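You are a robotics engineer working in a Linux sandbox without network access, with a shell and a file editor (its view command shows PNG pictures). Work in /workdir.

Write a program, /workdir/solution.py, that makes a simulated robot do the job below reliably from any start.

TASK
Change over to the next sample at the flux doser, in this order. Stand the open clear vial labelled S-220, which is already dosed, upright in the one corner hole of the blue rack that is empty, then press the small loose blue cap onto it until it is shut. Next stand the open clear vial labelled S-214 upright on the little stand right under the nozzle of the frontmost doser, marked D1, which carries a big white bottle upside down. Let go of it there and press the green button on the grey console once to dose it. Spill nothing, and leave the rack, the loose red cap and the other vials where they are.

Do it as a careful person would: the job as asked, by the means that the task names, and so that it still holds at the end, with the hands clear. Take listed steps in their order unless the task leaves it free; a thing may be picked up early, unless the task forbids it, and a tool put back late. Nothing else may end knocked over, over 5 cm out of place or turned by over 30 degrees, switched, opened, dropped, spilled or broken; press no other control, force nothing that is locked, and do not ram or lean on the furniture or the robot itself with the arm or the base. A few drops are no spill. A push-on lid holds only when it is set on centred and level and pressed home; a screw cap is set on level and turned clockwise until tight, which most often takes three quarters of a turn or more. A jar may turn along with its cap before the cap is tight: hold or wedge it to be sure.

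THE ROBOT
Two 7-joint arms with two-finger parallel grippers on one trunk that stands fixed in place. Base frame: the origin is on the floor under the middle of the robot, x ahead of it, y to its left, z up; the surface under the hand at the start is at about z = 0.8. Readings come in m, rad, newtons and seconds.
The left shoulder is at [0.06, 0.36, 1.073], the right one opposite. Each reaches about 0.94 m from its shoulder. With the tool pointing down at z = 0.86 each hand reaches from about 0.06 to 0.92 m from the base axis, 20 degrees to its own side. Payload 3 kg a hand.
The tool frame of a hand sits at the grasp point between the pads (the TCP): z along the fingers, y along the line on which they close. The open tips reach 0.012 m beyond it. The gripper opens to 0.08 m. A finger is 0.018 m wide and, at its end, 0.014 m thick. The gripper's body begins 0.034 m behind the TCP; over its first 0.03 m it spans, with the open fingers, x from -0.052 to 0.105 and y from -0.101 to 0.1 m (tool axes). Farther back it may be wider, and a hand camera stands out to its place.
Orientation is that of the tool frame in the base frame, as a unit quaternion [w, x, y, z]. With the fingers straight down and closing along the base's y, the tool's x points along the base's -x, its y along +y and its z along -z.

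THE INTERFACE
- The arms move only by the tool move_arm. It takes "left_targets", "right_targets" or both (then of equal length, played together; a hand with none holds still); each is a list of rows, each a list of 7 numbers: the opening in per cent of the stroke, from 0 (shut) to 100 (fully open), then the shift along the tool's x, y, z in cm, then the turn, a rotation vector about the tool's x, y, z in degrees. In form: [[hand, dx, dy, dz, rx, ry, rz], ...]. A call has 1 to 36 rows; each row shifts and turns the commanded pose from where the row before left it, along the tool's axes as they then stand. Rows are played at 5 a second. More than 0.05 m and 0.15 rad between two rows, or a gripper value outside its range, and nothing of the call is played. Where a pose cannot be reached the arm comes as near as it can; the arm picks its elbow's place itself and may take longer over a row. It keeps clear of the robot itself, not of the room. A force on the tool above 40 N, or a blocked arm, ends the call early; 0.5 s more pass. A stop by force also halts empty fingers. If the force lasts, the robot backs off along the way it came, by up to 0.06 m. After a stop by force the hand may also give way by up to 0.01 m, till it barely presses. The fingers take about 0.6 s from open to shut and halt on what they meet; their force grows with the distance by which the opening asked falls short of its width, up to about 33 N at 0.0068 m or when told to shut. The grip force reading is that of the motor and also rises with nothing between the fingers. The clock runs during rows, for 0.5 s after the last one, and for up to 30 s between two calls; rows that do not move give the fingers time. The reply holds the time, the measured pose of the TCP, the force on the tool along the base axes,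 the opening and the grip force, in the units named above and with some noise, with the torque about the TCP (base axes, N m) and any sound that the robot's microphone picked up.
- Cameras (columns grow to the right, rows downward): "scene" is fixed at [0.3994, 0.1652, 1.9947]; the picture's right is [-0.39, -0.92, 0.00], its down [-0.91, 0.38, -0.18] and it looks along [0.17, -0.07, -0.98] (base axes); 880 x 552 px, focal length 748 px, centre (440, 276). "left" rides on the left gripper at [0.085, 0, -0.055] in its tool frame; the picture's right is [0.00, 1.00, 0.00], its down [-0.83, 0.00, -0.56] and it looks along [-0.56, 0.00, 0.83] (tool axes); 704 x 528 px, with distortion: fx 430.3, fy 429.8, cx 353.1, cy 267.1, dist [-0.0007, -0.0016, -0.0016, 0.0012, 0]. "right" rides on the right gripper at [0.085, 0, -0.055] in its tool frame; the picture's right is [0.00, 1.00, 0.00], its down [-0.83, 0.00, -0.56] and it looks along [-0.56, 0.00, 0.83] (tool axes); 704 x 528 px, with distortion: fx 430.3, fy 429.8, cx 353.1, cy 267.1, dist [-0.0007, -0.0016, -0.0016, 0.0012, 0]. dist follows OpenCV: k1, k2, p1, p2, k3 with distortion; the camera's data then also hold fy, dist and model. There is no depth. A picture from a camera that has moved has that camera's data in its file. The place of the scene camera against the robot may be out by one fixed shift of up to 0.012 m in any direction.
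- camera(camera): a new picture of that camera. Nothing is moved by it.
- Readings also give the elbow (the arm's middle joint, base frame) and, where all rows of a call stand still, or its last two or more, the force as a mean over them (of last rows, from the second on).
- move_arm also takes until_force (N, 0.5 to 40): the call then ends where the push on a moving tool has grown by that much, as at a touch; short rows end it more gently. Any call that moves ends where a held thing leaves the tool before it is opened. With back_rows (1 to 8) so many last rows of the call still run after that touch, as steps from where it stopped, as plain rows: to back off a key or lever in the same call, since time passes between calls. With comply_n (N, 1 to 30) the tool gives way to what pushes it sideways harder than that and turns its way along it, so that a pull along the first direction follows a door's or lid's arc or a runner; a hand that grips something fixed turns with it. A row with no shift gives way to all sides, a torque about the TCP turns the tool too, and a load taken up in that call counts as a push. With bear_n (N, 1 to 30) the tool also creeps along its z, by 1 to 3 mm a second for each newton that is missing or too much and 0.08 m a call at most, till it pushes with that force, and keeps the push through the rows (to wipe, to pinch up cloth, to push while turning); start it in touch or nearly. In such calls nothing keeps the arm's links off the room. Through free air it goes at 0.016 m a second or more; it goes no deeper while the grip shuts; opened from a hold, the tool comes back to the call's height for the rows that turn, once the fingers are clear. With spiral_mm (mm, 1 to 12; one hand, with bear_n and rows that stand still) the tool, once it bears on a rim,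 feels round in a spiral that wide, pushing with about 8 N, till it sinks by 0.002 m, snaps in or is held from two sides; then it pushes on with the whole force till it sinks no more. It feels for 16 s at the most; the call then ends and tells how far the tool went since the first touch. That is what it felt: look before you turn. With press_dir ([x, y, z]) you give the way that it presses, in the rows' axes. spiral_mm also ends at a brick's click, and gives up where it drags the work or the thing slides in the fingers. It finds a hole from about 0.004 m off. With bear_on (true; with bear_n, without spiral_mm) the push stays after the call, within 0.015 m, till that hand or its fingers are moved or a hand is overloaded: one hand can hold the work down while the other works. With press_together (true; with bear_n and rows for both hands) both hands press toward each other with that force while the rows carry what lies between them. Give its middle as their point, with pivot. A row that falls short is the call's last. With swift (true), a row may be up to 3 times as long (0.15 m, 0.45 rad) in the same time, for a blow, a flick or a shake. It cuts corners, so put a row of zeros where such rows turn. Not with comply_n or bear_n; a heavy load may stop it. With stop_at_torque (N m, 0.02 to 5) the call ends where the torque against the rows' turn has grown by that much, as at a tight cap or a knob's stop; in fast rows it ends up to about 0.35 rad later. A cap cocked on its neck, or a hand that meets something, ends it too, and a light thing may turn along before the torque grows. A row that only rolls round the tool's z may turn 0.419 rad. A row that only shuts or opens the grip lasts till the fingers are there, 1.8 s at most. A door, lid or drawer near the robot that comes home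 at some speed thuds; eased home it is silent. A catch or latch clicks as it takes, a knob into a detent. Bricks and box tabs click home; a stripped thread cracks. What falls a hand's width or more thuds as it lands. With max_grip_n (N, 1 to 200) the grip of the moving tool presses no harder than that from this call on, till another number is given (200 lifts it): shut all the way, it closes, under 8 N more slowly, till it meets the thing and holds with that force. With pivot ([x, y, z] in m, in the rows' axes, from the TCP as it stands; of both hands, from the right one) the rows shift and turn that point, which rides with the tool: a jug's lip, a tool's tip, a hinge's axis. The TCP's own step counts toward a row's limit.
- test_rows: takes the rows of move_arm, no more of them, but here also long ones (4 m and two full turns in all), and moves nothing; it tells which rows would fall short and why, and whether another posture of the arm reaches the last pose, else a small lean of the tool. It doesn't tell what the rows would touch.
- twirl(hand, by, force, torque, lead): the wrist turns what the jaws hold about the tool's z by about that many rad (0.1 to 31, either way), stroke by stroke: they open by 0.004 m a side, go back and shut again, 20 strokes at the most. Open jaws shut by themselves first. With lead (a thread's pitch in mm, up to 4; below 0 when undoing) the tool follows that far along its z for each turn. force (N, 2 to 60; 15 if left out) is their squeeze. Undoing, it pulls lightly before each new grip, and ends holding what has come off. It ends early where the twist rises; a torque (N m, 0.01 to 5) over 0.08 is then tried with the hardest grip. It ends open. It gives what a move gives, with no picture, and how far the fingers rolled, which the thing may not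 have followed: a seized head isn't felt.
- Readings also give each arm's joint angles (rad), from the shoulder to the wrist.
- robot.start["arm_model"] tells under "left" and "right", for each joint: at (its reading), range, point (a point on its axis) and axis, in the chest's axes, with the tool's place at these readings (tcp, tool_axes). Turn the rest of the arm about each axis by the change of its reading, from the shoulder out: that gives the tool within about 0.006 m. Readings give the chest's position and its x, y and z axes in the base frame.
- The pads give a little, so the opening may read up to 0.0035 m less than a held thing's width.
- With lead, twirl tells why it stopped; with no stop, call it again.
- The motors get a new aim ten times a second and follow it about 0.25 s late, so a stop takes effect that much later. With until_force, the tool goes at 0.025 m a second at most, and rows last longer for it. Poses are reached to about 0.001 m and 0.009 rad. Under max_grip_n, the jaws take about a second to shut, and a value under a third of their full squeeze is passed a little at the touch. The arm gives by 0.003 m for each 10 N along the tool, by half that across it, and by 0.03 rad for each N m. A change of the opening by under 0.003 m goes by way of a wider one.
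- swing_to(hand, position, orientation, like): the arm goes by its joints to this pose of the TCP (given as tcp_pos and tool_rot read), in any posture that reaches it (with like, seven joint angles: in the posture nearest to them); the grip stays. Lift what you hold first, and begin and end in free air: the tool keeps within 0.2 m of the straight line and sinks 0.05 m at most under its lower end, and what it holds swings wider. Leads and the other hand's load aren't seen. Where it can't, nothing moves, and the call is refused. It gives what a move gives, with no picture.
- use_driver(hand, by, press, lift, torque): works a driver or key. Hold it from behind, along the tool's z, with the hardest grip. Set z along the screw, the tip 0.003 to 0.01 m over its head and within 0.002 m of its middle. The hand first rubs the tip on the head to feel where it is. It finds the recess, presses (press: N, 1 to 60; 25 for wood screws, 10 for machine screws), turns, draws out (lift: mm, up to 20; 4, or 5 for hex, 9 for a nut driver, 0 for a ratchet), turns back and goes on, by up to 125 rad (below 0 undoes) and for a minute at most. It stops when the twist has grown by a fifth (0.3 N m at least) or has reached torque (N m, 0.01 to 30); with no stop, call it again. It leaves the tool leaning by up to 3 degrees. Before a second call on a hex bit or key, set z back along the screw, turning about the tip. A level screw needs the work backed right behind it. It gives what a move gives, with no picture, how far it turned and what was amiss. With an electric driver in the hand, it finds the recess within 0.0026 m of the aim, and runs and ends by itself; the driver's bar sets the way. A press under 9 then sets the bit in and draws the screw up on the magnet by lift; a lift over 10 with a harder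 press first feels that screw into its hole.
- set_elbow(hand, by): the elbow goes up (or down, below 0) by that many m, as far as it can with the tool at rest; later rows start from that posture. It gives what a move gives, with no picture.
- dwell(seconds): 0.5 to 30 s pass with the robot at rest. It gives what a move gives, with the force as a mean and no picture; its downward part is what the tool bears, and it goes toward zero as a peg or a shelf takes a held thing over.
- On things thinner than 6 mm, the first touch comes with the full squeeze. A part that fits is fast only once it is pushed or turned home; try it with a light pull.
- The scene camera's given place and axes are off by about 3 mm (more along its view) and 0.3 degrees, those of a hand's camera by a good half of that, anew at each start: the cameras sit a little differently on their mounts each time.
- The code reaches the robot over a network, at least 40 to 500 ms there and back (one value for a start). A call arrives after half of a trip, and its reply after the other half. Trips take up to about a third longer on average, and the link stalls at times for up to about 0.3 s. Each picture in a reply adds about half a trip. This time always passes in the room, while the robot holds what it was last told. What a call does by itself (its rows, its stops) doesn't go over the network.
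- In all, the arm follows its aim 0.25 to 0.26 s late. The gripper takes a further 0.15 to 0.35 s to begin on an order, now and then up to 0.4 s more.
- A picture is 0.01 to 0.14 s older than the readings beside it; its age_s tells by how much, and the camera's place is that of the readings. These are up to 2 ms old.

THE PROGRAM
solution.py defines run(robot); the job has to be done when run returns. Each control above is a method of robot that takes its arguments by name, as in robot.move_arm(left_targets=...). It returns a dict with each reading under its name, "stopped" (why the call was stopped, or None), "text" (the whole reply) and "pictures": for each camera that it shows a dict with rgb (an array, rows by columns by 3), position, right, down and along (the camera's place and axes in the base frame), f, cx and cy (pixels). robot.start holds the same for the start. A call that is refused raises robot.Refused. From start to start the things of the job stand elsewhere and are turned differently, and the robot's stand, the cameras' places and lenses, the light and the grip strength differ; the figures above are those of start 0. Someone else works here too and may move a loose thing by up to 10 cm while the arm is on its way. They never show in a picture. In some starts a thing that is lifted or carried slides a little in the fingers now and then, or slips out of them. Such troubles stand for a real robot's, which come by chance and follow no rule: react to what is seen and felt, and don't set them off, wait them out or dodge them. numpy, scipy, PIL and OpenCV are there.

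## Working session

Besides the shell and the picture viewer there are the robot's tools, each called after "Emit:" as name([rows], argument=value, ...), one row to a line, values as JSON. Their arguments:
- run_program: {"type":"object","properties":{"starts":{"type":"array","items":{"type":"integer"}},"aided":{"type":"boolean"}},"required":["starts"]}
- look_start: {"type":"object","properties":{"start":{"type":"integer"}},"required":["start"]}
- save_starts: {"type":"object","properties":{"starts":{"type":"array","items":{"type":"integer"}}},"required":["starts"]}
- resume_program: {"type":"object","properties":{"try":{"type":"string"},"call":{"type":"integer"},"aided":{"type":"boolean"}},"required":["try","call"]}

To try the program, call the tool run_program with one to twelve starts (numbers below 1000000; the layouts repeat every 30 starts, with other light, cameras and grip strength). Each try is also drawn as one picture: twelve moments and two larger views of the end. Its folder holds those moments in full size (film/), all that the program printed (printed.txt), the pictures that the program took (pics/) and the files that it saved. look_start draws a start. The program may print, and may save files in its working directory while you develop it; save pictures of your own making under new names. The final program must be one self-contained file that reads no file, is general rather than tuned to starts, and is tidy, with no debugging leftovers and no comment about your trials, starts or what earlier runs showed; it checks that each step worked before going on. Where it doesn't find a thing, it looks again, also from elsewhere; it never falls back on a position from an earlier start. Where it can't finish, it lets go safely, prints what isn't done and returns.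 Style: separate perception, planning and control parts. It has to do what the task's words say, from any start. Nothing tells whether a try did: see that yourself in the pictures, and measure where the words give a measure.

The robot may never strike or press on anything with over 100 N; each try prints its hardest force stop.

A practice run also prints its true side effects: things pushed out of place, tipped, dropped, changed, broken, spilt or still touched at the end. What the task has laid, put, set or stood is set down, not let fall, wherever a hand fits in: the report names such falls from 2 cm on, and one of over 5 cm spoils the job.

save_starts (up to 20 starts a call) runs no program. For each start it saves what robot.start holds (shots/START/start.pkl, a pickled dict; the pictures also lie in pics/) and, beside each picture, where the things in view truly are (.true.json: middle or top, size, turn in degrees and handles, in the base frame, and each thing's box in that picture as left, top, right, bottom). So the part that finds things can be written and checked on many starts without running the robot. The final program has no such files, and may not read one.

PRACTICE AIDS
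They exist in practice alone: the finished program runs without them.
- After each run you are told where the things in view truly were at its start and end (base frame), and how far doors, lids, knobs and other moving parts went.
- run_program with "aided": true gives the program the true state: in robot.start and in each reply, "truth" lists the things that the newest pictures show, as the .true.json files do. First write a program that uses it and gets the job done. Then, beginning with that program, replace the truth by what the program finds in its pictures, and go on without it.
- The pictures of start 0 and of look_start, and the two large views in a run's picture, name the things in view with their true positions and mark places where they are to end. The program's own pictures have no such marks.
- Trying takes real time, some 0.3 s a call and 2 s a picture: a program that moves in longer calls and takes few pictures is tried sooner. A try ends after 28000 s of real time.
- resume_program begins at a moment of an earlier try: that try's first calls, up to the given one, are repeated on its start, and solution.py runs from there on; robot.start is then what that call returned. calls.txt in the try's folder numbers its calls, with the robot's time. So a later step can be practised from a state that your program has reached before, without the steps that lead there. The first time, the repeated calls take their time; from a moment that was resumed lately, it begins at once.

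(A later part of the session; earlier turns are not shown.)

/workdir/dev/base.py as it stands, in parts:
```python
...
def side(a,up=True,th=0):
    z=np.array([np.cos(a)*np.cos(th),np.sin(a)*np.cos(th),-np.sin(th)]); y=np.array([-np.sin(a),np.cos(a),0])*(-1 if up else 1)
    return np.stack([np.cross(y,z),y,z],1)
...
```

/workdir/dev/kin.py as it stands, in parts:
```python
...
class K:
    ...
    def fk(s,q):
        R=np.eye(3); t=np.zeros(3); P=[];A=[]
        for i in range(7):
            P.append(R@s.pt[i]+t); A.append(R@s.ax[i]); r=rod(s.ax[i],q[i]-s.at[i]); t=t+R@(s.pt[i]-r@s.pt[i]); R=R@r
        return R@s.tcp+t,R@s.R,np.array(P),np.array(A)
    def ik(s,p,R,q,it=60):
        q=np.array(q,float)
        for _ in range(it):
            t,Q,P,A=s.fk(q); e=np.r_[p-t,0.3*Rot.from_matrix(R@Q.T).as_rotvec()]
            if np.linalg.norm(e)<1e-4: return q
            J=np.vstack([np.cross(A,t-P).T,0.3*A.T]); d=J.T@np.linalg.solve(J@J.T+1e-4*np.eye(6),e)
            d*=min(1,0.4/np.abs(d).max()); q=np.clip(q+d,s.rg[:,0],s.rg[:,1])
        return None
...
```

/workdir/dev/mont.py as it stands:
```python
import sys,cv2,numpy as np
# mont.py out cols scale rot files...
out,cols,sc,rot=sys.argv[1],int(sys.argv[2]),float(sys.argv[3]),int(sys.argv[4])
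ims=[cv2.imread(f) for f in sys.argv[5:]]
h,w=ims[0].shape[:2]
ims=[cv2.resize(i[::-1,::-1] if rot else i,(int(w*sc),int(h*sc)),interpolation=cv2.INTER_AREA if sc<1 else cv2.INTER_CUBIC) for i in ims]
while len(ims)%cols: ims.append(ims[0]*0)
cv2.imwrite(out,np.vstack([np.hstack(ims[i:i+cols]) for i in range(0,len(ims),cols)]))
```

```bash
cd /workdir; cat > dev/m6.py <<'E'
import sys; sys.path.insert(0,'dev')
from kin import *
from base import side,down
k=K('left'); rng=np.random.default_rng(0)
np.set_printoptions(precision=2,suppress=True,linewidth=200)
from scipy.spatial.transform import Slerp
def segd(a,b,c):
    t=np.linspace(0,1,20)[:,None]; P=a+(b-a)*t
    lo=c+[-0.26,0.06,-0.3]; hi=c+[-0.155,0.25,0.35]
    return np.linalg.norm(np.maximum(0,np.maximum(lo-P,P-hi)),axis=1).min()
def follow(q,way,S):
    for p1,R1 in way:
        p0,R0,_,_=k.fk(q); sl=Slerp([0,1],Rot.from_matrix([R0,R1])); c=9;m=9
        for t in np.linspace(0,1,25)[1:]:
            q2=k.ik(p0+(np.array(p1)-p0)*t,sl(t).as_matrix(),q)
            if q2 is None: print('fail',t,q); return
            q=q2; tc,Q,P,A=k.fk(q); c=min(c,segd(P[3],P[4],S),segd(P[4],P[6],S)); m=min(m,np.minimum(q-k.rg[:,0],k.rg[:,1]-q).min())
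        print('   ',np.array(p1),q,'elbow',P[3],'wrist',P[4],'c %.2f m %.2f'%(c,m))
    return q
for S in [(0.706,0.32),(0.756,0.27),(0.956,0.37),(0.956,0.27)]:
    S=np.array([*S,1.0]); print(S)
    a=np.radians(35); d=np.array([np.cos(a),np.sin(a),0])
    q=k.ik(np.array([0.55,0.1,1.1]),side(0.2),[0,-0.3,0.5,2.2,-2.3,0.7,0]); print(q)
    H=np.array([0.58,0.03,1.04])
    follow(q,[(S-0.13*d+[0,0,0.07],side(a)),(H-[0.08,0,0],side(0)),(H,side(0)),(S-0.1*d+[0,0,0.045],side(a)),(S+[0,0,0.03],side(a))],S)
E
python3 dev/m6.py
```

```text
[0.71 0.32 1.  ]
[-0.04 -0.14  0.76  2.48 -2.03  1.08 -0.61]
    [0.6  0.25 1.07] [-0.15  0.01  0.67  2.46 -1.93  1.3  -0.63] elbow [0.13 0.32 1.39] wrist [0.4  0.17 1.14] c 0.19 m 0.54
    [0.5  0.03 1.04] [ 0.04  0.02  0.86  2.53 -2.16  1.22 -0.49] elbow [0.12 0.3  1.39] wrist [0.29 0.07 1.12] c 0.20 m 0.49
    [0.58 0.03 1.04] [-0.02  0.2   0.78  2.36 -2.33  1.2  -0.55] elbow [0.18 0.3  1.37] wrist [0.37 0.08 1.11] c 0.25 m 0.51
    [0.62 0.26 1.04] [-0.18  0.12  0.63  2.41 -2.03  1.33 -0.59] elbow [0.17 0.33 1.38] wrist [0.43 0.18 1.12] c 0.17 m 0.55
    [0.71 0.32 1.03] [-0.25  0.31  0.53  2.22 -2.22  1.27 -0.61] elbow [0.23 0.36 1.35] wrist [0.51 0.24 1.1 ] c 0.10 m 0.63
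[0.76 0.27 1.  ]
[-0.04 -0.14  0.76  2.48 -2.03  1.08 -0.61]
    [0.65 0.2  1.07] [-0.1   0.22  0.68  2.24 -1.96  1.41 -0.72] elbow [0.2  0.32 1.37] wrist [0.45 0.12 1.14] c 0.19 m 0.56
    [0.5  0.03 1.04] [ 0.04  0.02  0.86  2.53 -2.16  1.22 -0.49] elbow [0.12 0.3  1.39] wrist [0.29 0.07 1.12] c 0.20 m 0.50
    [0.58 0.03 1.04] [-0.02  0.2   0.78  2.36 -2.33  1.2  -0.55] elbow [0.18 0.3  1.37] wrist [0.37 0.08 1.11] c 0.26 m 0.51
    [0.67 0.21 1.04] [-0.11  0.32  0.64  2.2  -2.04  1.42 -0.69] elbow [0.23 0.33 1.35] wrist [0.47 0.14 1.11] c 0.17 m 0.55
    [0.76 0.27 1.03] [-0.17  0.47  0.55  2.   -2.2   1.32 -0.72] elbow [0.27 0.35 1.32] wrist [0.55 0.2  1.1 ] c 0.09 m 0.66
[0.96 0.37 1.  ]
[-0.04 -0.14  0.76  2.48 -2.03  1.08 -0.61]
    [0.85 0.3  1.07] [-0.18  0.63  0.51  1.66 -2.24  1.17 -0.89] elbow [0.31 0.36 1.29] wrist [0.64 0.23 1.13] c 0.19 m 0.57
    [0.5  0.03 1.04] [ 0.04  0.02  0.85  2.53 -2.16  1.22 -0.49] elbow [0.12 0.3  1.39] wrist [0.29 0.07 1.12] c 0.20 m 0.51
    [0.58 0.03 1.04] [-0.01  0.2   0.77  2.36 -2.33  1.2  -0.55] elbow [0.18 0.3  1.37] wrist [0.37 0.08 1.11] c 0.45 m 0.51
    [0.87 0.31 1.04] [-0.18  0.73  0.49  1.56 -2.29  1.14 -0.88] elbow [0.33 0.37 1.26] wrist [0.67 0.25 1.1 ] c 0.17 m 0.51
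    [0.96 0.37 1.03] [-0.18  1.02  0.45  1.09 -2.34  0.96 -1.01] elbow [0.37 0.38 1.18] wrist [0.74 0.31 1.08] c 0.11 m 0.52
[0.96 0.27 1.  ]
[-0.04 -0.14  0.76  2.48 -2.03  1.08 -0.61]
    [0.85 0.2  1.07] [-0.04  0.73  0.56  1.53 -2.18  1.3  -0.98] elbow [0.33 0.33 1.26] wrist [0.64 0.14 1.12] c 0.19 m 0.58
    [0.5  0.03 1.04] [ 0.04  0.02  0.85  2.53 -2.16  1.22 -0.49] elbow [0.12 0.3  1.39] wrist [0.29 0.07 1.12] c 0.20 m 0.51
    [0.58 0.03 1.04] [-0.01  0.2   0.77  2.36 -2.33  1.2  -0.55] elbow [0.18 0.3  1.37] wrist [0.37 0.08 1.11] c 0.37 m 0.51
    [0.87 0.21 1.04] [-0.04  0.82  0.54  1.44 -2.23  1.27 -0.98] elbow [0.34 0.33 1.24] wrist [0.66 0.15 1.09] c 0.17 m 0.53
    [0.96 0.27 1.03] [-0.04  1.1   0.5   0.98 -2.29  1.07 -1.11] elbow [0.38 0.33 1.15] wrist [0.74 0.22 1.07] c 0.10 m 0.57
```

```bash
cd /workdir; mkdir -p src; cat > src/p1.py <<'E'
"""Sample change-over at the flux doser.

The right hand racks the dosed vial, caps it and draws the next vial from the
rack. The left hand takes that vial from the side, because only a level hand
fits under the nozzle, and stands it in the doser's cup. Then the green button
is pressed once.

Parts: geometry, perception, planning, control, job. Lengths are in metres,
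angles in radians, places in the base frame.
"""
from dataclasses import dataclass

import cv2
import numpy as np
from scipy.optimize import least_squares
from scipy.spatial.transform import Rotation

# ----------------------------------------------------------------------------
# Geometry
# ----------------------------------------------------------------------------

UP = np.array([0.0, 0.0, 1.0])


def unit(vector):
    vector = np.asarray(vector, float)
    return vector / np.linalg.norm(vector, axis=-1, keepdims=True)


def heading(angle):
    """The level unit vector at this angle from the base's x."""
    return np.array([np.cos(angle), np.sin(angle), 0.0])


def bearing(vector):
    return float(np.arctan2(vector[1], vector[0]))


def wrap(angle):
    return (angle + np.pi) % (2 * np.pi) - np.pi


def rotation(vector):
    return Rotation.from_rotvec(vector).as_matrix()


def rotation_vector(matrix):
    return Rotation.from_matrix(matrix).as_rotvec()


def at_height(point, z):
    return np.array([point[0], point[1], z])


def level_distance(a, b):
    return float(np.hypot(a[0] - b[0], a[1] - b[1]))


@dataclass
class Frame:
    """A level frame on the bench; heights in it are those of the base frame."""
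    origin: np.ndarray
    angle: float

    def place(self, x, y, z=0.0):
        return (at_height(self.origin, z) + x * heading(self.angle)
                + y * heading(self.angle + np.pi / 2))

    def local(self, points):
        return (np.asarray(points) - at_height(self.origin, 0.0)) @ rotation(self.angle * UP)

E
cat > src/p2.py <<'E'

# ----------------------------------------------------------------------------
# Perception
# ----------------------------------------------------------------------------

class View:
    """One picture, with its camera's pose corrected by the mount error."""

    def __init__(self, picture, mount=None):
        mount = np.zeros(6) if mount is None else mount
        axes = np.column_stack([picture[name] for name in ("right", "down", "along")])
        self.picture = picture
        self.eye = np.asarray(picture["position"]) + axes @ mount[:3]
        self.axes = axes @ rotation(mount[3:])
        self._channels = {}

    def project(self, points):
        """Pixels of these points; those behind the camera land far outside."""
        local = (np.asarray(points) - self.eye) @ self.axes
        depth = np.maximum(local[..., 2], 1e-3)
        x, y = (np.clip(local[..., i] / depth, -2.0, 2.0) for i in (0, 1))
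        lens = self.picture
        k1, k2, p1, p2, k3 = lens.get("dist", np.zeros(5))
        r2 = x * x + y * y
        radial = 1 + r2 * (k1 + r2 * (k2 + r2 * k3))
        u = x * radial + 2 * p1 * x * y + p2 * (r2 + 2 * x * x)
        v = y * radial + 2 * p2 * x * y + p1 * (r2 + 2 * y * y)
        return np.stack([lens["cx"] + lens["f"] * u, lens["cy"] + lens.get("fy", lens["f"]) * v], -1)

    def shows(self, points, margin=2):
        pixels = self.project(points)
        size = np.array(self.picture["rgb"].shape[1::-1])
        return np.all((pixels >= margin) & (pixels <= size - 1 - margin), -1)

    def channel(self, name):
        """How much of a colour each pixel has, in grey levels."""
        if name not in self._channels:
            r, g, b = np.moveaxis(self.picture["rgb"].astype(np.float32), -1, 0)
            self._channels[name] = {
                "light": lambda: (r + g + b) / 3,
                "white": lambda: np.minimum(np.minimum(r, g), b),
                "blue": lambda: b - (r + g) / 2,
                "green": lambda: g - np.maximum(r, b),
                "yellow": lambda: np.minimum(r, g) - b,
            }[name]()
        return self._channels[name]

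    def sample(self, name, points):
        """The channel's values at a grid (rows, columns, 3) of points."""
        pixels = self.project(points).astype(np.float32)
        return cv2.remap(self.channel(name), pixels[..., 0], pixels[..., 1], cv2.INTER_LINEAR)


def level_grid(centre, half, step):
    """Points of a level square about the centre; rows run along x."""
    span = np.arange(-half, half + step / 2, step)
    x, y = np.meshgrid(span, span, indexing="ij")
    return np.asarray(centre) + np.stack([x, y, np.zeros_like(x)], -1)


def circle(centre, radius, count=24):
    angles = np.linspace(0, 2 * np.pi, count, endpoint=False)
    return np.asarray(centre) + radius * np.stack([np.cos(angles), np.sin(angles), 0 * angles], -1)


def colour_spots(view, colour, radius, centre, half, step=0.002):
    """Middles of the round patches of this colour and size in a level square."""
    grid = level_grid(centre, half, step)
    amount = view.sample(colour, grid)
    mask = (amount > 22) & (amount > 0.38 * view.sample("light", grid))
    mask = cv2.morphologyEx(mask.astype(np.uint8), cv2.MORPH_OPEN, np.ones((3, 3), np.uint8))
    count, labels = cv2.connectedComponents(mask)
    spots = []
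    for label in range(1, count):
        points = grid[labels == label]
        if not 0.5 < len(points) * step ** 2 / (np.pi * radius ** 2) < 2.2:
            continue
        narrow, wide = 2 * np.sqrt(np.linalg.eigvalsh(np.cov(points[:, :2].T))) / radius
        if 0.65 < narrow < 1.35 and wide < 1.8:
            spots.append(points.mean(0))
    return spots


def find_console(view):
    """The console's frame: at the green button, with the blue one along its -y."""
    middle = np.array([0.65, 0.0, 0.858])
    blues = colour_spots(view, "blue", 0.0085, middle, 0.5)
    for green in colour_spots(view, "green", 0.0085, middle, 0.5):
        around = circle(green, 0.022)[None]
        on_panel = np.median(view.sample("white", around)) > 90
        for blue in blues:
            if on_panel and abs(level_distance(green, blue) - 0.048) < 0.006:
                return Frame(green, bearing(green - blue) - np.pi / 2)
    return None
E
cat > dev/t1.py <<'E'
import pickle,json,time
exec(open('src/p1.py').read()+open('src/p2.py').read())
def truth(s):
    T={}
    for c in ['scene','left','right']:
        for t in json.load(open(f'shots/{s}/pics/000_{c}.true.json'))['things']: T.setdefault(t['name'],[]).append(t)
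    return T
for s in range(30):
    d=pickle.load(open(f'shots/{s}/start.pkl','rb')); b=np.array(truth(s)['dose button'][0]['centre']); o=[]
    for c,p in d['pictures'].items():
        f=find_console(View(p)); o.append((c,None if f is None else (np.round(1000*(f.origin-b)[:2]).tolist(),round(np.degrees(f.angle)))))
    print(s,*o)
E
python3 dev/t1.py
```

```text
0 ('scene', None) ('right', None) ('left', None)
1 ('scene', None) ('right', None) ('left', ([2.0, 1.0], 0))
2 ('scene', ([1.0, -4.0], 0)) ('right', None) ('left', None)
3 ('scene', None) ('right', None) ('left', ([-1.0, 1.0], 0))
4 ('scene', None) ('right', None) ('left', None)
5 ('scene', ([-1.0, 6.0], -2)) ('right', None) ('left', None)
6 ('scene', None) ('right', ([-1.0, -2.0], 0)) ('left', ([1.0, -1.0], 0))
7 ('scene', ([5.0, 2.0], 0)) ('right', None) ('left', None)
8 ('scene', ([3.0, -6.0], 0)) ('right', None) ('left', ([1.0, -2.0], 0))
9 ('scene', ([2.0, -9.0], -5)) ('right', None) ('left', None)
10 ('scene', None) ('right', None) ('left', ([-0.0, 2.0], 0))
11 ('scene', None) ('right', None) ('left', None)
12 ('scene', None) ('right', None) ('left', ([-1.0, -0.0], 0))
13 ('scene', None) ('right', None) ('left', ([0.0, 0.0], 1))
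14 ('scene', ([5.0, -13.0], -3)) ('right', None) ('left', None)
15 ('scene', ([8.0, -8.0], 1)) ('right', None) ('left', None)
16 ('scene', None) ('right', None) ('left', ([-1.0, -2.0], 0))
17 ('scene', None) ('right', None) ('left', ([1.0, -4.0], 0))
18 ('scene', None) ('right', None) ('left', ([-1.0, 2.0], 0))
19 ('scene', None) ('right', None) ('left', None)
20 ('scene', None) ('right', None) ('left', ([-1.0, 1.0], 0))
21 ('scene', None) ('right', None) ('left', ([0.0, 1.0], 0))
22 ('scene', None) ('right', None) ('left', None)
23 ('scene', None) ('right', None) ('left', None)
24 ('scene', None) ('right', None) ('left', None)
25 ('scene', None) ('right', None) ('left', None)
26 ('scene', None) ('right', None) ('left', ([-2.0, -0.0], 0))
27 ('scene', None) ('right', None) ('left', None)
28 ('scene', None) ('right', None) ('left', None)
29 ('scene', ([10.0, 2.0], 0)) ('right', None) ('left', None)
```

```bash
cd /workdir; cat > dev/t2.py <<'E'
exec(open('dev/t1.py').read().split('for s in range(30)')[0])
T=[]
for s in range(0,30,2):
    d=pickle.load(open(f'shots/{s}/start.pkl','rb')); b=np.array(truth(s)['dose button'][0]['centre']); b[2]=0.858
    for c in ('scene','left'):
        v=View(d['pictures'][c]); g=level_grid(b+[0,-0.024,0],0.05,0.001)[::-1,::-1]
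        px=v.project(g).astype('f'); im=cv2.remap(v.picture['rgb'],px[...,0],px[...,1],1)
        m=[]
        for col in('green','blue'):
            a=v.sample(col,g); m.append(((a>22)&(a>0.38*v.sample('light',g)))*255)
        M=np.stack([0*m[0],m[0],m[1]],-1).astype('uint8')
        T.append(np.hstack([im,M]))
        if c=='left': print(s,im[50,26],im[50,74],im[20,50])
cv2.imwrite('pics/a.png',np.vstack([np.hstack(T[i:i+6]) for i in range(0,30,6)])[...,::-1])
E
python3 dev/t2.py
```

```text
0 [ 24 157  58] [ 30  83 176] [204 203 185]
2 [ 26 146  59] [ 27  75 162] [182 187 175]
4 [ 22 144  56] [ 27  78 167] [175 182 170]
6 [ 26 159  62] [ 30  81 180] [201 204 192]
8 [ 27 165  69] [ 34  90 190] [189 208 201]
10 [ 15 109  42] [ 18  56 125] [140 142 133]
12 [ 31 164  68] [ 31  86 184] [200 211 201]
14 [ 18 137  53] [ 24  73 162] [166 179 170]
16 [ 45 185  83] [ 49 106 197] [228 231 212]
18 [ 22 138  54] [ 29  74 157] [179 182 171]
20 [ 20 147  58] [ 24  76 174] [176 191 183]
22 [ 15 121  47] [ 18  61 144] [152 157 151]
24 [ 34 189  83] [ 37 103 217] [227 238 229]
26 [ 32 159  65] [ 35  88 172] [205 206 191]
28 [ 21 141  59] [ 27  76 171] [168 179 178]
```

View /workdir/pics/a.png

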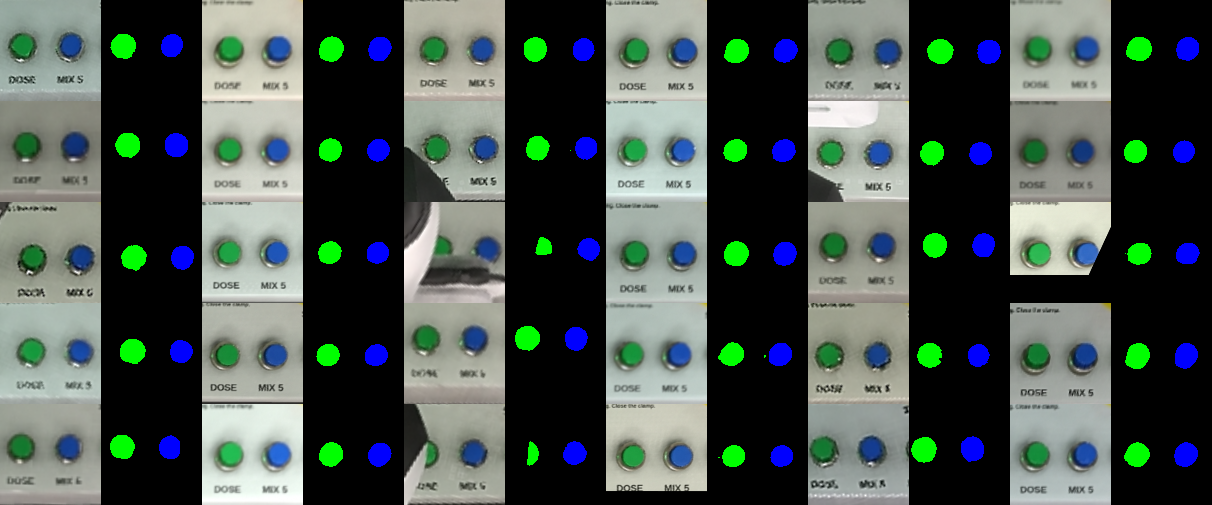

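```bash
cd /workdir; sed -i 's/0\.0085/0.0108/g' src/p2.py; python3 dev/t1.py | awk '{print}' | grep -c "('left', None)"; python3 dev/t1.py | grep "('scene', None) ('right', None) ('left', None)"
cat > src/p3.py <<'E'

# ----------------------------------------------------------------------------
# Planning
# ----------------------------------------------------------------------------

SHOULDERS = {"left": np.array([0.06, 0.36, 1.073]), "right": np.array([0.06, -0.36, 1.073])}
EASY_REACH = 0.775              # level distance from the shoulder, fingers down
CAMERA_PLACE = np.array([0.085, 0.0, -0.055])       # in the tool's frame
CAMERA_TILT = np.radians(34.1)                      # from the tool's z towards its -x


@dataclass
class Pose:
    position: np.ndarray
    axes: np.ndarray

    def shifted(self, shift):
        return Pose(self.position + shift, self.axes)


def fingers_down(position, yaw):
    """The camera stands behind the fingers and looks along heading(yaw)."""
    return Pose(np.asarray(position, float), rotation(yaw * UP) @ np.diag([-1.0, 1.0, -1.0]))


def fingers_level(position, yaw, dip=0.0):
    """The fingers point along heading(yaw), dipped, with the camera on top."""
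    forward = np.cos(dip) * heading(yaw) - np.sin(dip) * UP
    across = heading(yaw - np.pi / 2)
    return Pose(np.asarray(position, float), np.column_stack([np.cross(across, forward), across, forward]))


def natural_yaw(side, point):
    """The yaw at which the wrist is unwound over this point."""
    return bearing(point - SHOULDERS[side])


def within_reach(side, point):
    """The point, drawn towards the shoulder if it lies too far out."""
    excess = max(0.0, level_distance(point, SHOULDERS[side]) - EASY_REACH)
    return point - excess * heading(natural_yaw(side, point))


def overview_pose(point, height):
    """The camera looks straight down on the point from this height over it."""
    axes = fingers_down(point, 0.0).axes @ rotation([0.0, CAMERA_TILT, 0.0])
    return Pose(point + height * UP - axes @ CAMERA_PLACE, axes)


def calibration_poses(side, point):
    """Views of one point with the hand turned and placed differently."""
    poses = []
    for turn, ahead, height in ((-1.3, 0.03, 0.08), (0.0, 0.07, 0.075), (0.6, -0.02, 0.12), (1.8, 0.03, 0.08)):
        yaw = natural_yaw(side, point) + turn
        poses.append(fingers_down(within_reach(side, point - ahead * heading(yaw) + height * UP), yaw))
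    return poses

E
cat > src/p4.py <<'E'

# ----------------------------------------------------------------------------
# Control
# ----------------------------------------------------------------------------

FULL_STROKE = 0.08
ROW_TIME = 0.2
MAX_ROWS = 36


class Link:
    """The robot's controls and its latest readings."""

    def __init__(self, robot):
        self.robot = robot
        self.readings = robot.start

    def call(self, control, **arguments):
        self.readings = getattr(self.robot, control)(**arguments)
        return self.readings["stopped"]

    def picture(self, camera):
        return self.robot.camera(camera=camera)["pictures"][camera]


class Hand:
    """One arm with its gripper and camera."""

    def __init__(self, link, side):
        self.link = link
        self.side = side
        self.opening = FULL_STROKE
        self.mount = np.zeros(6)

    def reading(self, name):
        return self.link.readings[f"{self.side}_{name}"]

    @property
    def pose(self):
        w, x, y, z = self.reading("tool_rot")
        return Pose(np.array(self.reading("tcp_pos")), Rotation.from_quat([x, y, z, w]).as_matrix())

    def look(self):
        return View(self.link.picture(self.side), self.mount)

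    def _row(self, shift=(0.0, 0.0, 0.0), turn=(0.0, 0.0, 0.0)):
        values = [100 * self.opening / FULL_STROKE, *np.multiply(shift, 100), *np.degrees(turn)]
        return [float(value) for value in values]

    def _leg(self, start, goal, speed, eased):
        """Rows along the straight line between two poses."""
        shift = goal.position - start.position
        turn = rotation_vector(start.axes.T @ goal.axes)
        steps = max(np.linalg.norm(shift) / (speed * ROW_TIME), np.linalg.norm(turn) / 0.14)
        count = max(1, int(np.ceil(steps)))
        weights = np.ones(count)
        if eased and steps > 0.5:
            weights = np.r_[0.25, 0.6, weights, 0.6, 0.25]
        rows, axes = [], start.axes
        for share in weights / weights.sum():
            rows.append(self._row(axes.T @ shift * share, turn * share))
            axes = axes @ rotation(turn * share)
        return rows

    def _play(self, rows, **options):
        for first in range(0, len(rows), MAX_ROWS):
            stopped = self.link.call("move_arm", **{f"{self.side}_targets": rows[first:first + MAX_ROWS]}, **options)
            if stopped:
                return stopped
        return None

    def move(self, *poses, speed=0.2, **options):
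        """Go through the poses; tells why the arm was stopped, if it was."""
        rows, start = [], self.pose
        for goal in poses:
            rows += self._leg(start, goal, speed, eased=not options)
            start = goal
        return self._play(rows + [self._row()], **options)

    def trim(self, goal, tolerance=0.0003):
        """Take out what the arm's own play leaves between it and the goal."""
        for _ in range(5):
            if np.linalg.norm(goal.position - self.pose.position) <= tolerance:
                return
            self.move(goal, speed=0.05)

    def set_opening(self, width, **options):
        self.opening = width
        self._play([self._row()] * 3, **options)

E
cat > dev/collect.py <<'E'
import pickle
def run(robot):
    L=Link(robot); l,r=Hand(L,'left'),Hand(L,'right'); V=[]
    def snap(h,tag):
        p=L.picture(h.side); V.append((tag,h.side,p,h.pose.position,h.pose.axes)); return View(p)
    def go(h,*P,**k):
        s=h.move(*P,**k); print(h.side,np.round(1000*(h.pose.position-P[-1].position),1),round(np.degrees(np.linalg.norm(rotation_vector(h.pose.axes.T@P[-1].axes))),1),h.reading('joint angles'),s)
    T={}
    for t in robot.start['truth']: T.setdefault(t['name'],np.array(t.get('centre') or t.get('top')))
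    yawr=np.radians([t for t in robot.start['truth'] if t['name']=='corner blue rack well'][0]['yaw']+90)
    con=Frame(T['dose button'],0.0)
    go(l,fingers_down([0.33,0.30,1.2],0))
    go(r,overview_pose(con.place(-0.1,-0.2,0.86),0.40)); snap(r,'survey')
    for P in calibration_poses('right',con.place(0,-0.024,0.86)): go(r,P); snap(r,'cal')
    yaw=wrap(2*yawr)/2
    v=T['dosed sample vial']
    go(r,fingers_down(at_height(v,0.98),0),fingers_down(at_height(v,0.91),0)); snap(r,'vial')
    c=con.place(-0.159,-0.072,0.96)
    go(r,fingers_down(at_height(v,0.96),0),fingers_down(c,0),fingers_down(at_height(c,0.91),0)); snap(r,'cap')
    g=T['corner blue rack well']; rack=Frame(g,yawr); m=rack.place(-0.021,0.063,0.97)
    go(r,fingers_down(c,0),fingers_down(m,yaw)); snap(r,'rack')
    go(r,fingers_down(at_height(g,0.93),yaw)); snap(r,'hole')
    go(r,fingers_down(at_height(g,1.05),yaw),fingers_down([0.42,-0.35,1.1],0))
    go(l,fingers_down([0.4,0.12,1.15],0))
    for P in calibration_poses('left',con.place(0,-0.024,0.86)): go(l,P); snap(l,'cal')
    S=con.place(0.177,0.2975,1.01); a=np.radians(45)
    W=np.array([0.48,0.08,1.12])
    go(l,fingers_down(W,0))
    go(l,Pose(W,rotation([1.0,0,0])@fingers_down(W,0).axes))
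    go(l,fingers_level(W,1.0,0.3))
    go(l,fingers_level(S-0.17*heading(a)+0.09*UP,a,0.0)); snap(l,'cup')
    go(l,fingers_level(S-0.09*heading(a)+0.06*UP,a,0.0)); snap(l,'cup')
    H=np.array([0.58,0.03,1.045])
    go(l,fingers_level(S-0.15*heading(a)+0.06*UP,a,0.0),fingers_level(H-[0.1,0,0],0))
    r.set_opening(0.031)
    go(r,fingers_down(H+[0,-0.2,0.027],0.58),fingers_down(H+[0,0,0.027],0.58)); snap(l,'hand')
    l.set_opening(0.05)
    print(robot.test_rows(left_targets=l._leg(l.pose,fingers_level(H,0),0.05,False))['text'])
    go(l,fingers_level(H,0),speed=0.03,until_force=5); snap(l,'hand'); snap(r,'hand')
    print(L.readings['text'])
    pickle.dump((V,T,yawr),open('views.pkl','wb'))
E
cat src/p[1-4].py dev/collect.py > solution.py
```

```text
0
```

Emit:
run_program(starts=[12], aided=true)

```text
start 12: the program ran to its end; ended at 103 s after 45 calls; force stops 0; side effects: none; picture: runs/008_start12/film.png
truly, at the start (base frame, m): dosed sample vial middle [0.283, -0.113, 0.831], turned -180.0 degrees; corner blue rack well top [0.45, -0.298, 0.804], turned -90.0 degrees; sample vial middle [0.408, -0.172, 0.835], turned -90.0 degrees; first doser stand top [0.706, 0.32, 0.995], turned -90.0 degrees; dose button middle [0.529, 0.022, 0.856], slid to -0.0 (shut 0.0, open 0.004); dosing cap middle [0.706, 0.32, 1.286], turned -90.0 degrees; front mixer clamp middle [0.471, 0.434, 1.268], turned to 0.0 degrees (shut 0.0, open 155.0); front mixer cup middle [0.481, 0.433, 1.206], turned to 0.0 degrees (shut 0.0, open 360.0); flux bottle middle [0.706, 0.32, 1.431], turned -90.0 degrees; dosing cap middle [0.855, 0.31, 1.286], turned -90.0 degrees; doser dial middle [0.529, 0.142, 0.86], turned to 0.0 degrees (shut 0.0, open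 135.0); extraction switch middle [0.529, 0.21, 0.86], turned to 60.0 degrees (shut 0.0, open 60.0); flux bottle middle [0.855, 0.31, 1.431], turned -90.0 degrees; jar lid middle [0.422, -0.39, 0.859], turned -90.0 degrees; grams dial middle [0.529, 0.078, 0.86], turned to 0.0 degrees (shut 0.0, open 100.0); main switch middle [0.61, 0.21, 0.859], turned to 90.0 degrees (shut 0.0, open 90.0)
truly, at the end (base frame, m): dosed sample vial middle [0.283, -0.113, 0.831], turned -180.0 degrees; corner blue rack well top [0.45, -0.298, 0.804], turned -90.0 degrees; sample vial middle [0.408, -0.172, 0.835], turned -90.0 degrees; first doser stand top [0.706, 0.32, 0.995], turned -90.0 degrees; grams dial middle [0.529, 0.078, 0.86], turned to 0.0 degrees (shut 0.0, open 100.0); doser dial middle [0.529, 0.142, 0.86], turned to 0.0 degrees (shut 0.0, open 135.0); main switch middle [0.61, 0.21, 0.859], turned to 90.0 degrees (shut 0.0, open 90.0); extraction switch middle [0.529, 0.21, 0.86], turned to 60.0 degrees (shut 0.0, open 60.0); reset switch middle [0.521, 0.278, 0.86], turned to 60.0 degrees (shut 0.0, open 60.0); steel sample cup middle [0.557, -0.19, 0.82], turned -90.0 degrees; blank vial middle [0.45, -0.172, 0.835], turned -90.0 degrees; steel sample cup middle [0.642, -0.195, 0.82], turned -90.0 degrees; vial cap middle [0.37, -0.05, 0.804], turned -90.0 degrees; vial cap middle [0.408, -0.214, 0.865], turned -90.0 degrees; blank vial middle [0.45, -0.214, 0.835], turned -90.0 degrees; sample vial middle [0.408, -0.214, 0.835], turned -90.0 degrees
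truly, parts that move: dose button slides from 0 (shut) to 4 (open) mm: -0 at the start, -0 to -0 on the way, -0 at the end; front mixer clamp turns from 0 (shut) to 155 (open) degrees: 0 at the start, 0 to 0 on the way, 0 at the end; front mixer cup turns from 0 (shut) to 360 (open) degrees: 0 at the start, 0 to 0 on the way, 0 at the end; doser dial turns from 0 (shut) to 135 (open) degrees: 0 at the start, 0 to 0 on the way, 0 at the end; extraction switch turns from 0 (shut) to 60 (open) degrees: 60 at the start, 60 to 60 on the way, 60 at the end; grams dial turns from 0 (shut) to 100 (open) degrees: 0 at the start, 0 to 0 on the way, 0 at the end; main switch turns from 0 (shut) to 90 (open) degrees: 90 at the start, 90 to 90 on the way, 90 at the end; reset switch turns from 0 (shut) to 60 (open) degrees: 60 at the start, 60 to 60 on the way, 60 at the end
, -0.073, 0.721, 0.056] None
right [ 0.3  1.  -0.9] 0.1 [0.241, 0.304, 0.459, 1.948, -0.166, 0.927, -0.471] None
right [-0.4  0.2 -0.1] 0.2 [0.042, 0.361, 0.59, 2.018, -0.264, 0.836, -1.672] None
right [-0.7 -0.5 -1.5] 0.3 [0.145, -0.457, 0.824, 2.902, 0.569, 0.642, 0.438] None
right [ 0.7 -0.8  2.1] 0.4 [-0.18, -0.08, 0.977, 2.599, 0.117, 0.59, 0.703] None
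right [-0.7  1.5 -1.2] 0.3 [-0.22, -0.375, 0.574, 2.698, 0.288, 0.785, 0.113] None
right [ 0.9 -0.6 -0.4] 0.3 [-0.323, -0.236, 0.508, 2.719, 0.188, 0.637, 0.017] None
right [ 0.6 -2.  -0.4] 0.4 [-0.326, -0.639, 0.304, 2.573, 0.195, 1.194, -0.148] None
left [-0.8  0.   0.8] 0.0 [0.311, -0.468, 0.26, 2.323, 0.12, 1.276, 0.508] None
left [1.3 0.  0.5] 0.2 [0.387, 0.281, 0.227, 2.065, -0.087, 0.806, -1.29] None
left [ 0.1 -0.8 -1.2] 0.2 [0.52, 0.122, 0.138, 2.306, -0.028, 0.71, 0.021] None
left [-0.6  0.4  0.5] 0.3 [0.562, 0.278, 0.082, 1.944, -0.024, 0.925, 0.597] None
left [ 0.5  0.3 -0.4] 0.3 [0.791, 0.311, -0.089, 2.016, 0.035, 0.812, 1.827] None
left [ 0.1 -0.6  1.1] 0.2 [0.686, -0.164, -0.091, 2.124, -0.017, 1.176, 0.602] None
left [-0.3  0.2 -1.2] 0.1 [0.815, 0.279, 0.049, 1.676, -0.648, 1.974, 0.864] None
left [-0.3  0.3  0.3] 0.4 [0.785, 0.094, 0.202, 2.07, -1.107, 1.738, -0.876] None
left [ 0.8  0.2 -0.3] 0.6 [0.616, 0.066, 0.049, 2.307, -1.651, 1.489, -0.766] None
left [-1.  -0.5  0.5] 0.2 [0.522, 0.161, -0.033, 2.258, -1.796, 1.372, -0.7] None
left [ 0.3  1.5 -0.3] 0.3 [0.73, -0.033, 0.201, 2.574, -2.124, 1.225, -0.496] None
right [-0.6  0.7 -0.3] 0.3 [0.075, 0.38, 0.67, 1.648, -0.253, 1.199, 0.222] None
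every row is in reach
left [ 0.2 -0.4  0.1] 0.2 [0.63, 0.138, 0.117, 2.342, -2.281, 1.11, -0.499] None
time_s: 101.6
left_tcp_pos: [0.5802, 0.0296, 1.0451]
left_tool_rot: [-0.001, 0.708, -0.001, 0.706]
left_contact_force: [0.1, 0.1, 0.2]
left_ft_torque: [0.0, 0.02, 0.0]
left_grip_width: 0.05
left_grasp_force: 0.0
left_joint angles: [0.63, 0.138, 0.117, 2.342, -2.281, 1.11, -0.499]
left_elbow: [0.155, 0.2777, 1.3758]
right_tcp_pos: [0.5793, 0.0305, 1.0719]
right_tool_rot: [0.002, -0.286, 0.958, -0.001]
right_contact_force: [-0.4, 1.3, 0.9]
right_ft_torque: [0.04, -0.03, -0.02]
right_grip_width: 0.0307
right_grasp_force: 0.1
right_joint angles: [0.073, 0.379, 0.67, 1.648, -0.253, 1.199, 0.222]
right_elbow: [0.2331, -0.2962, 1.3424]
left joints allow a turn about the tool's z of: [3.142, -2.443]
chest position: [0.0001, 0.0001, 1.073]
chest axes: [[1.0, 0.0, 0.0], [0.0, 1.0, 0.0], [0.0, 0.0, 1.0]]
```

```bash
cd /workdir; head -5 runs/008_start12/printed.txt; F=$(ls runs/008_start12/pics/*.png | tail -n +4); python3 dev/mont.py pics/a.png 4 0.55 0 $F runs/008_start12/film/11*
```

```text
left [-0.7  0.4 -1. ] 0.0 [0.239, -0.908, -0.014, 2.501, -0.01, 1.546, 0.232] None
right [-0.4  0.3  0.6] 0.2 [0.148, 0.017, 0.18, 1.77, 0.188, 1.92, 0.344] None
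right [-1.1  1.2 -1.7] 0.4 [0.428, 0.278, 0.284, 2.08, -0.11, 0.794, 1.421] None
right [ 1.4 -1.1  1.9] 0.4 [0.241, 0.12, 0.407, 2.311, -0.073, 0.721, 0.056] None
right [ 0.3  1.  -0.9] 0.1 [0.241, 0.304, 0.459, 1.948, -0.166, 0.927, -0.471] None
```

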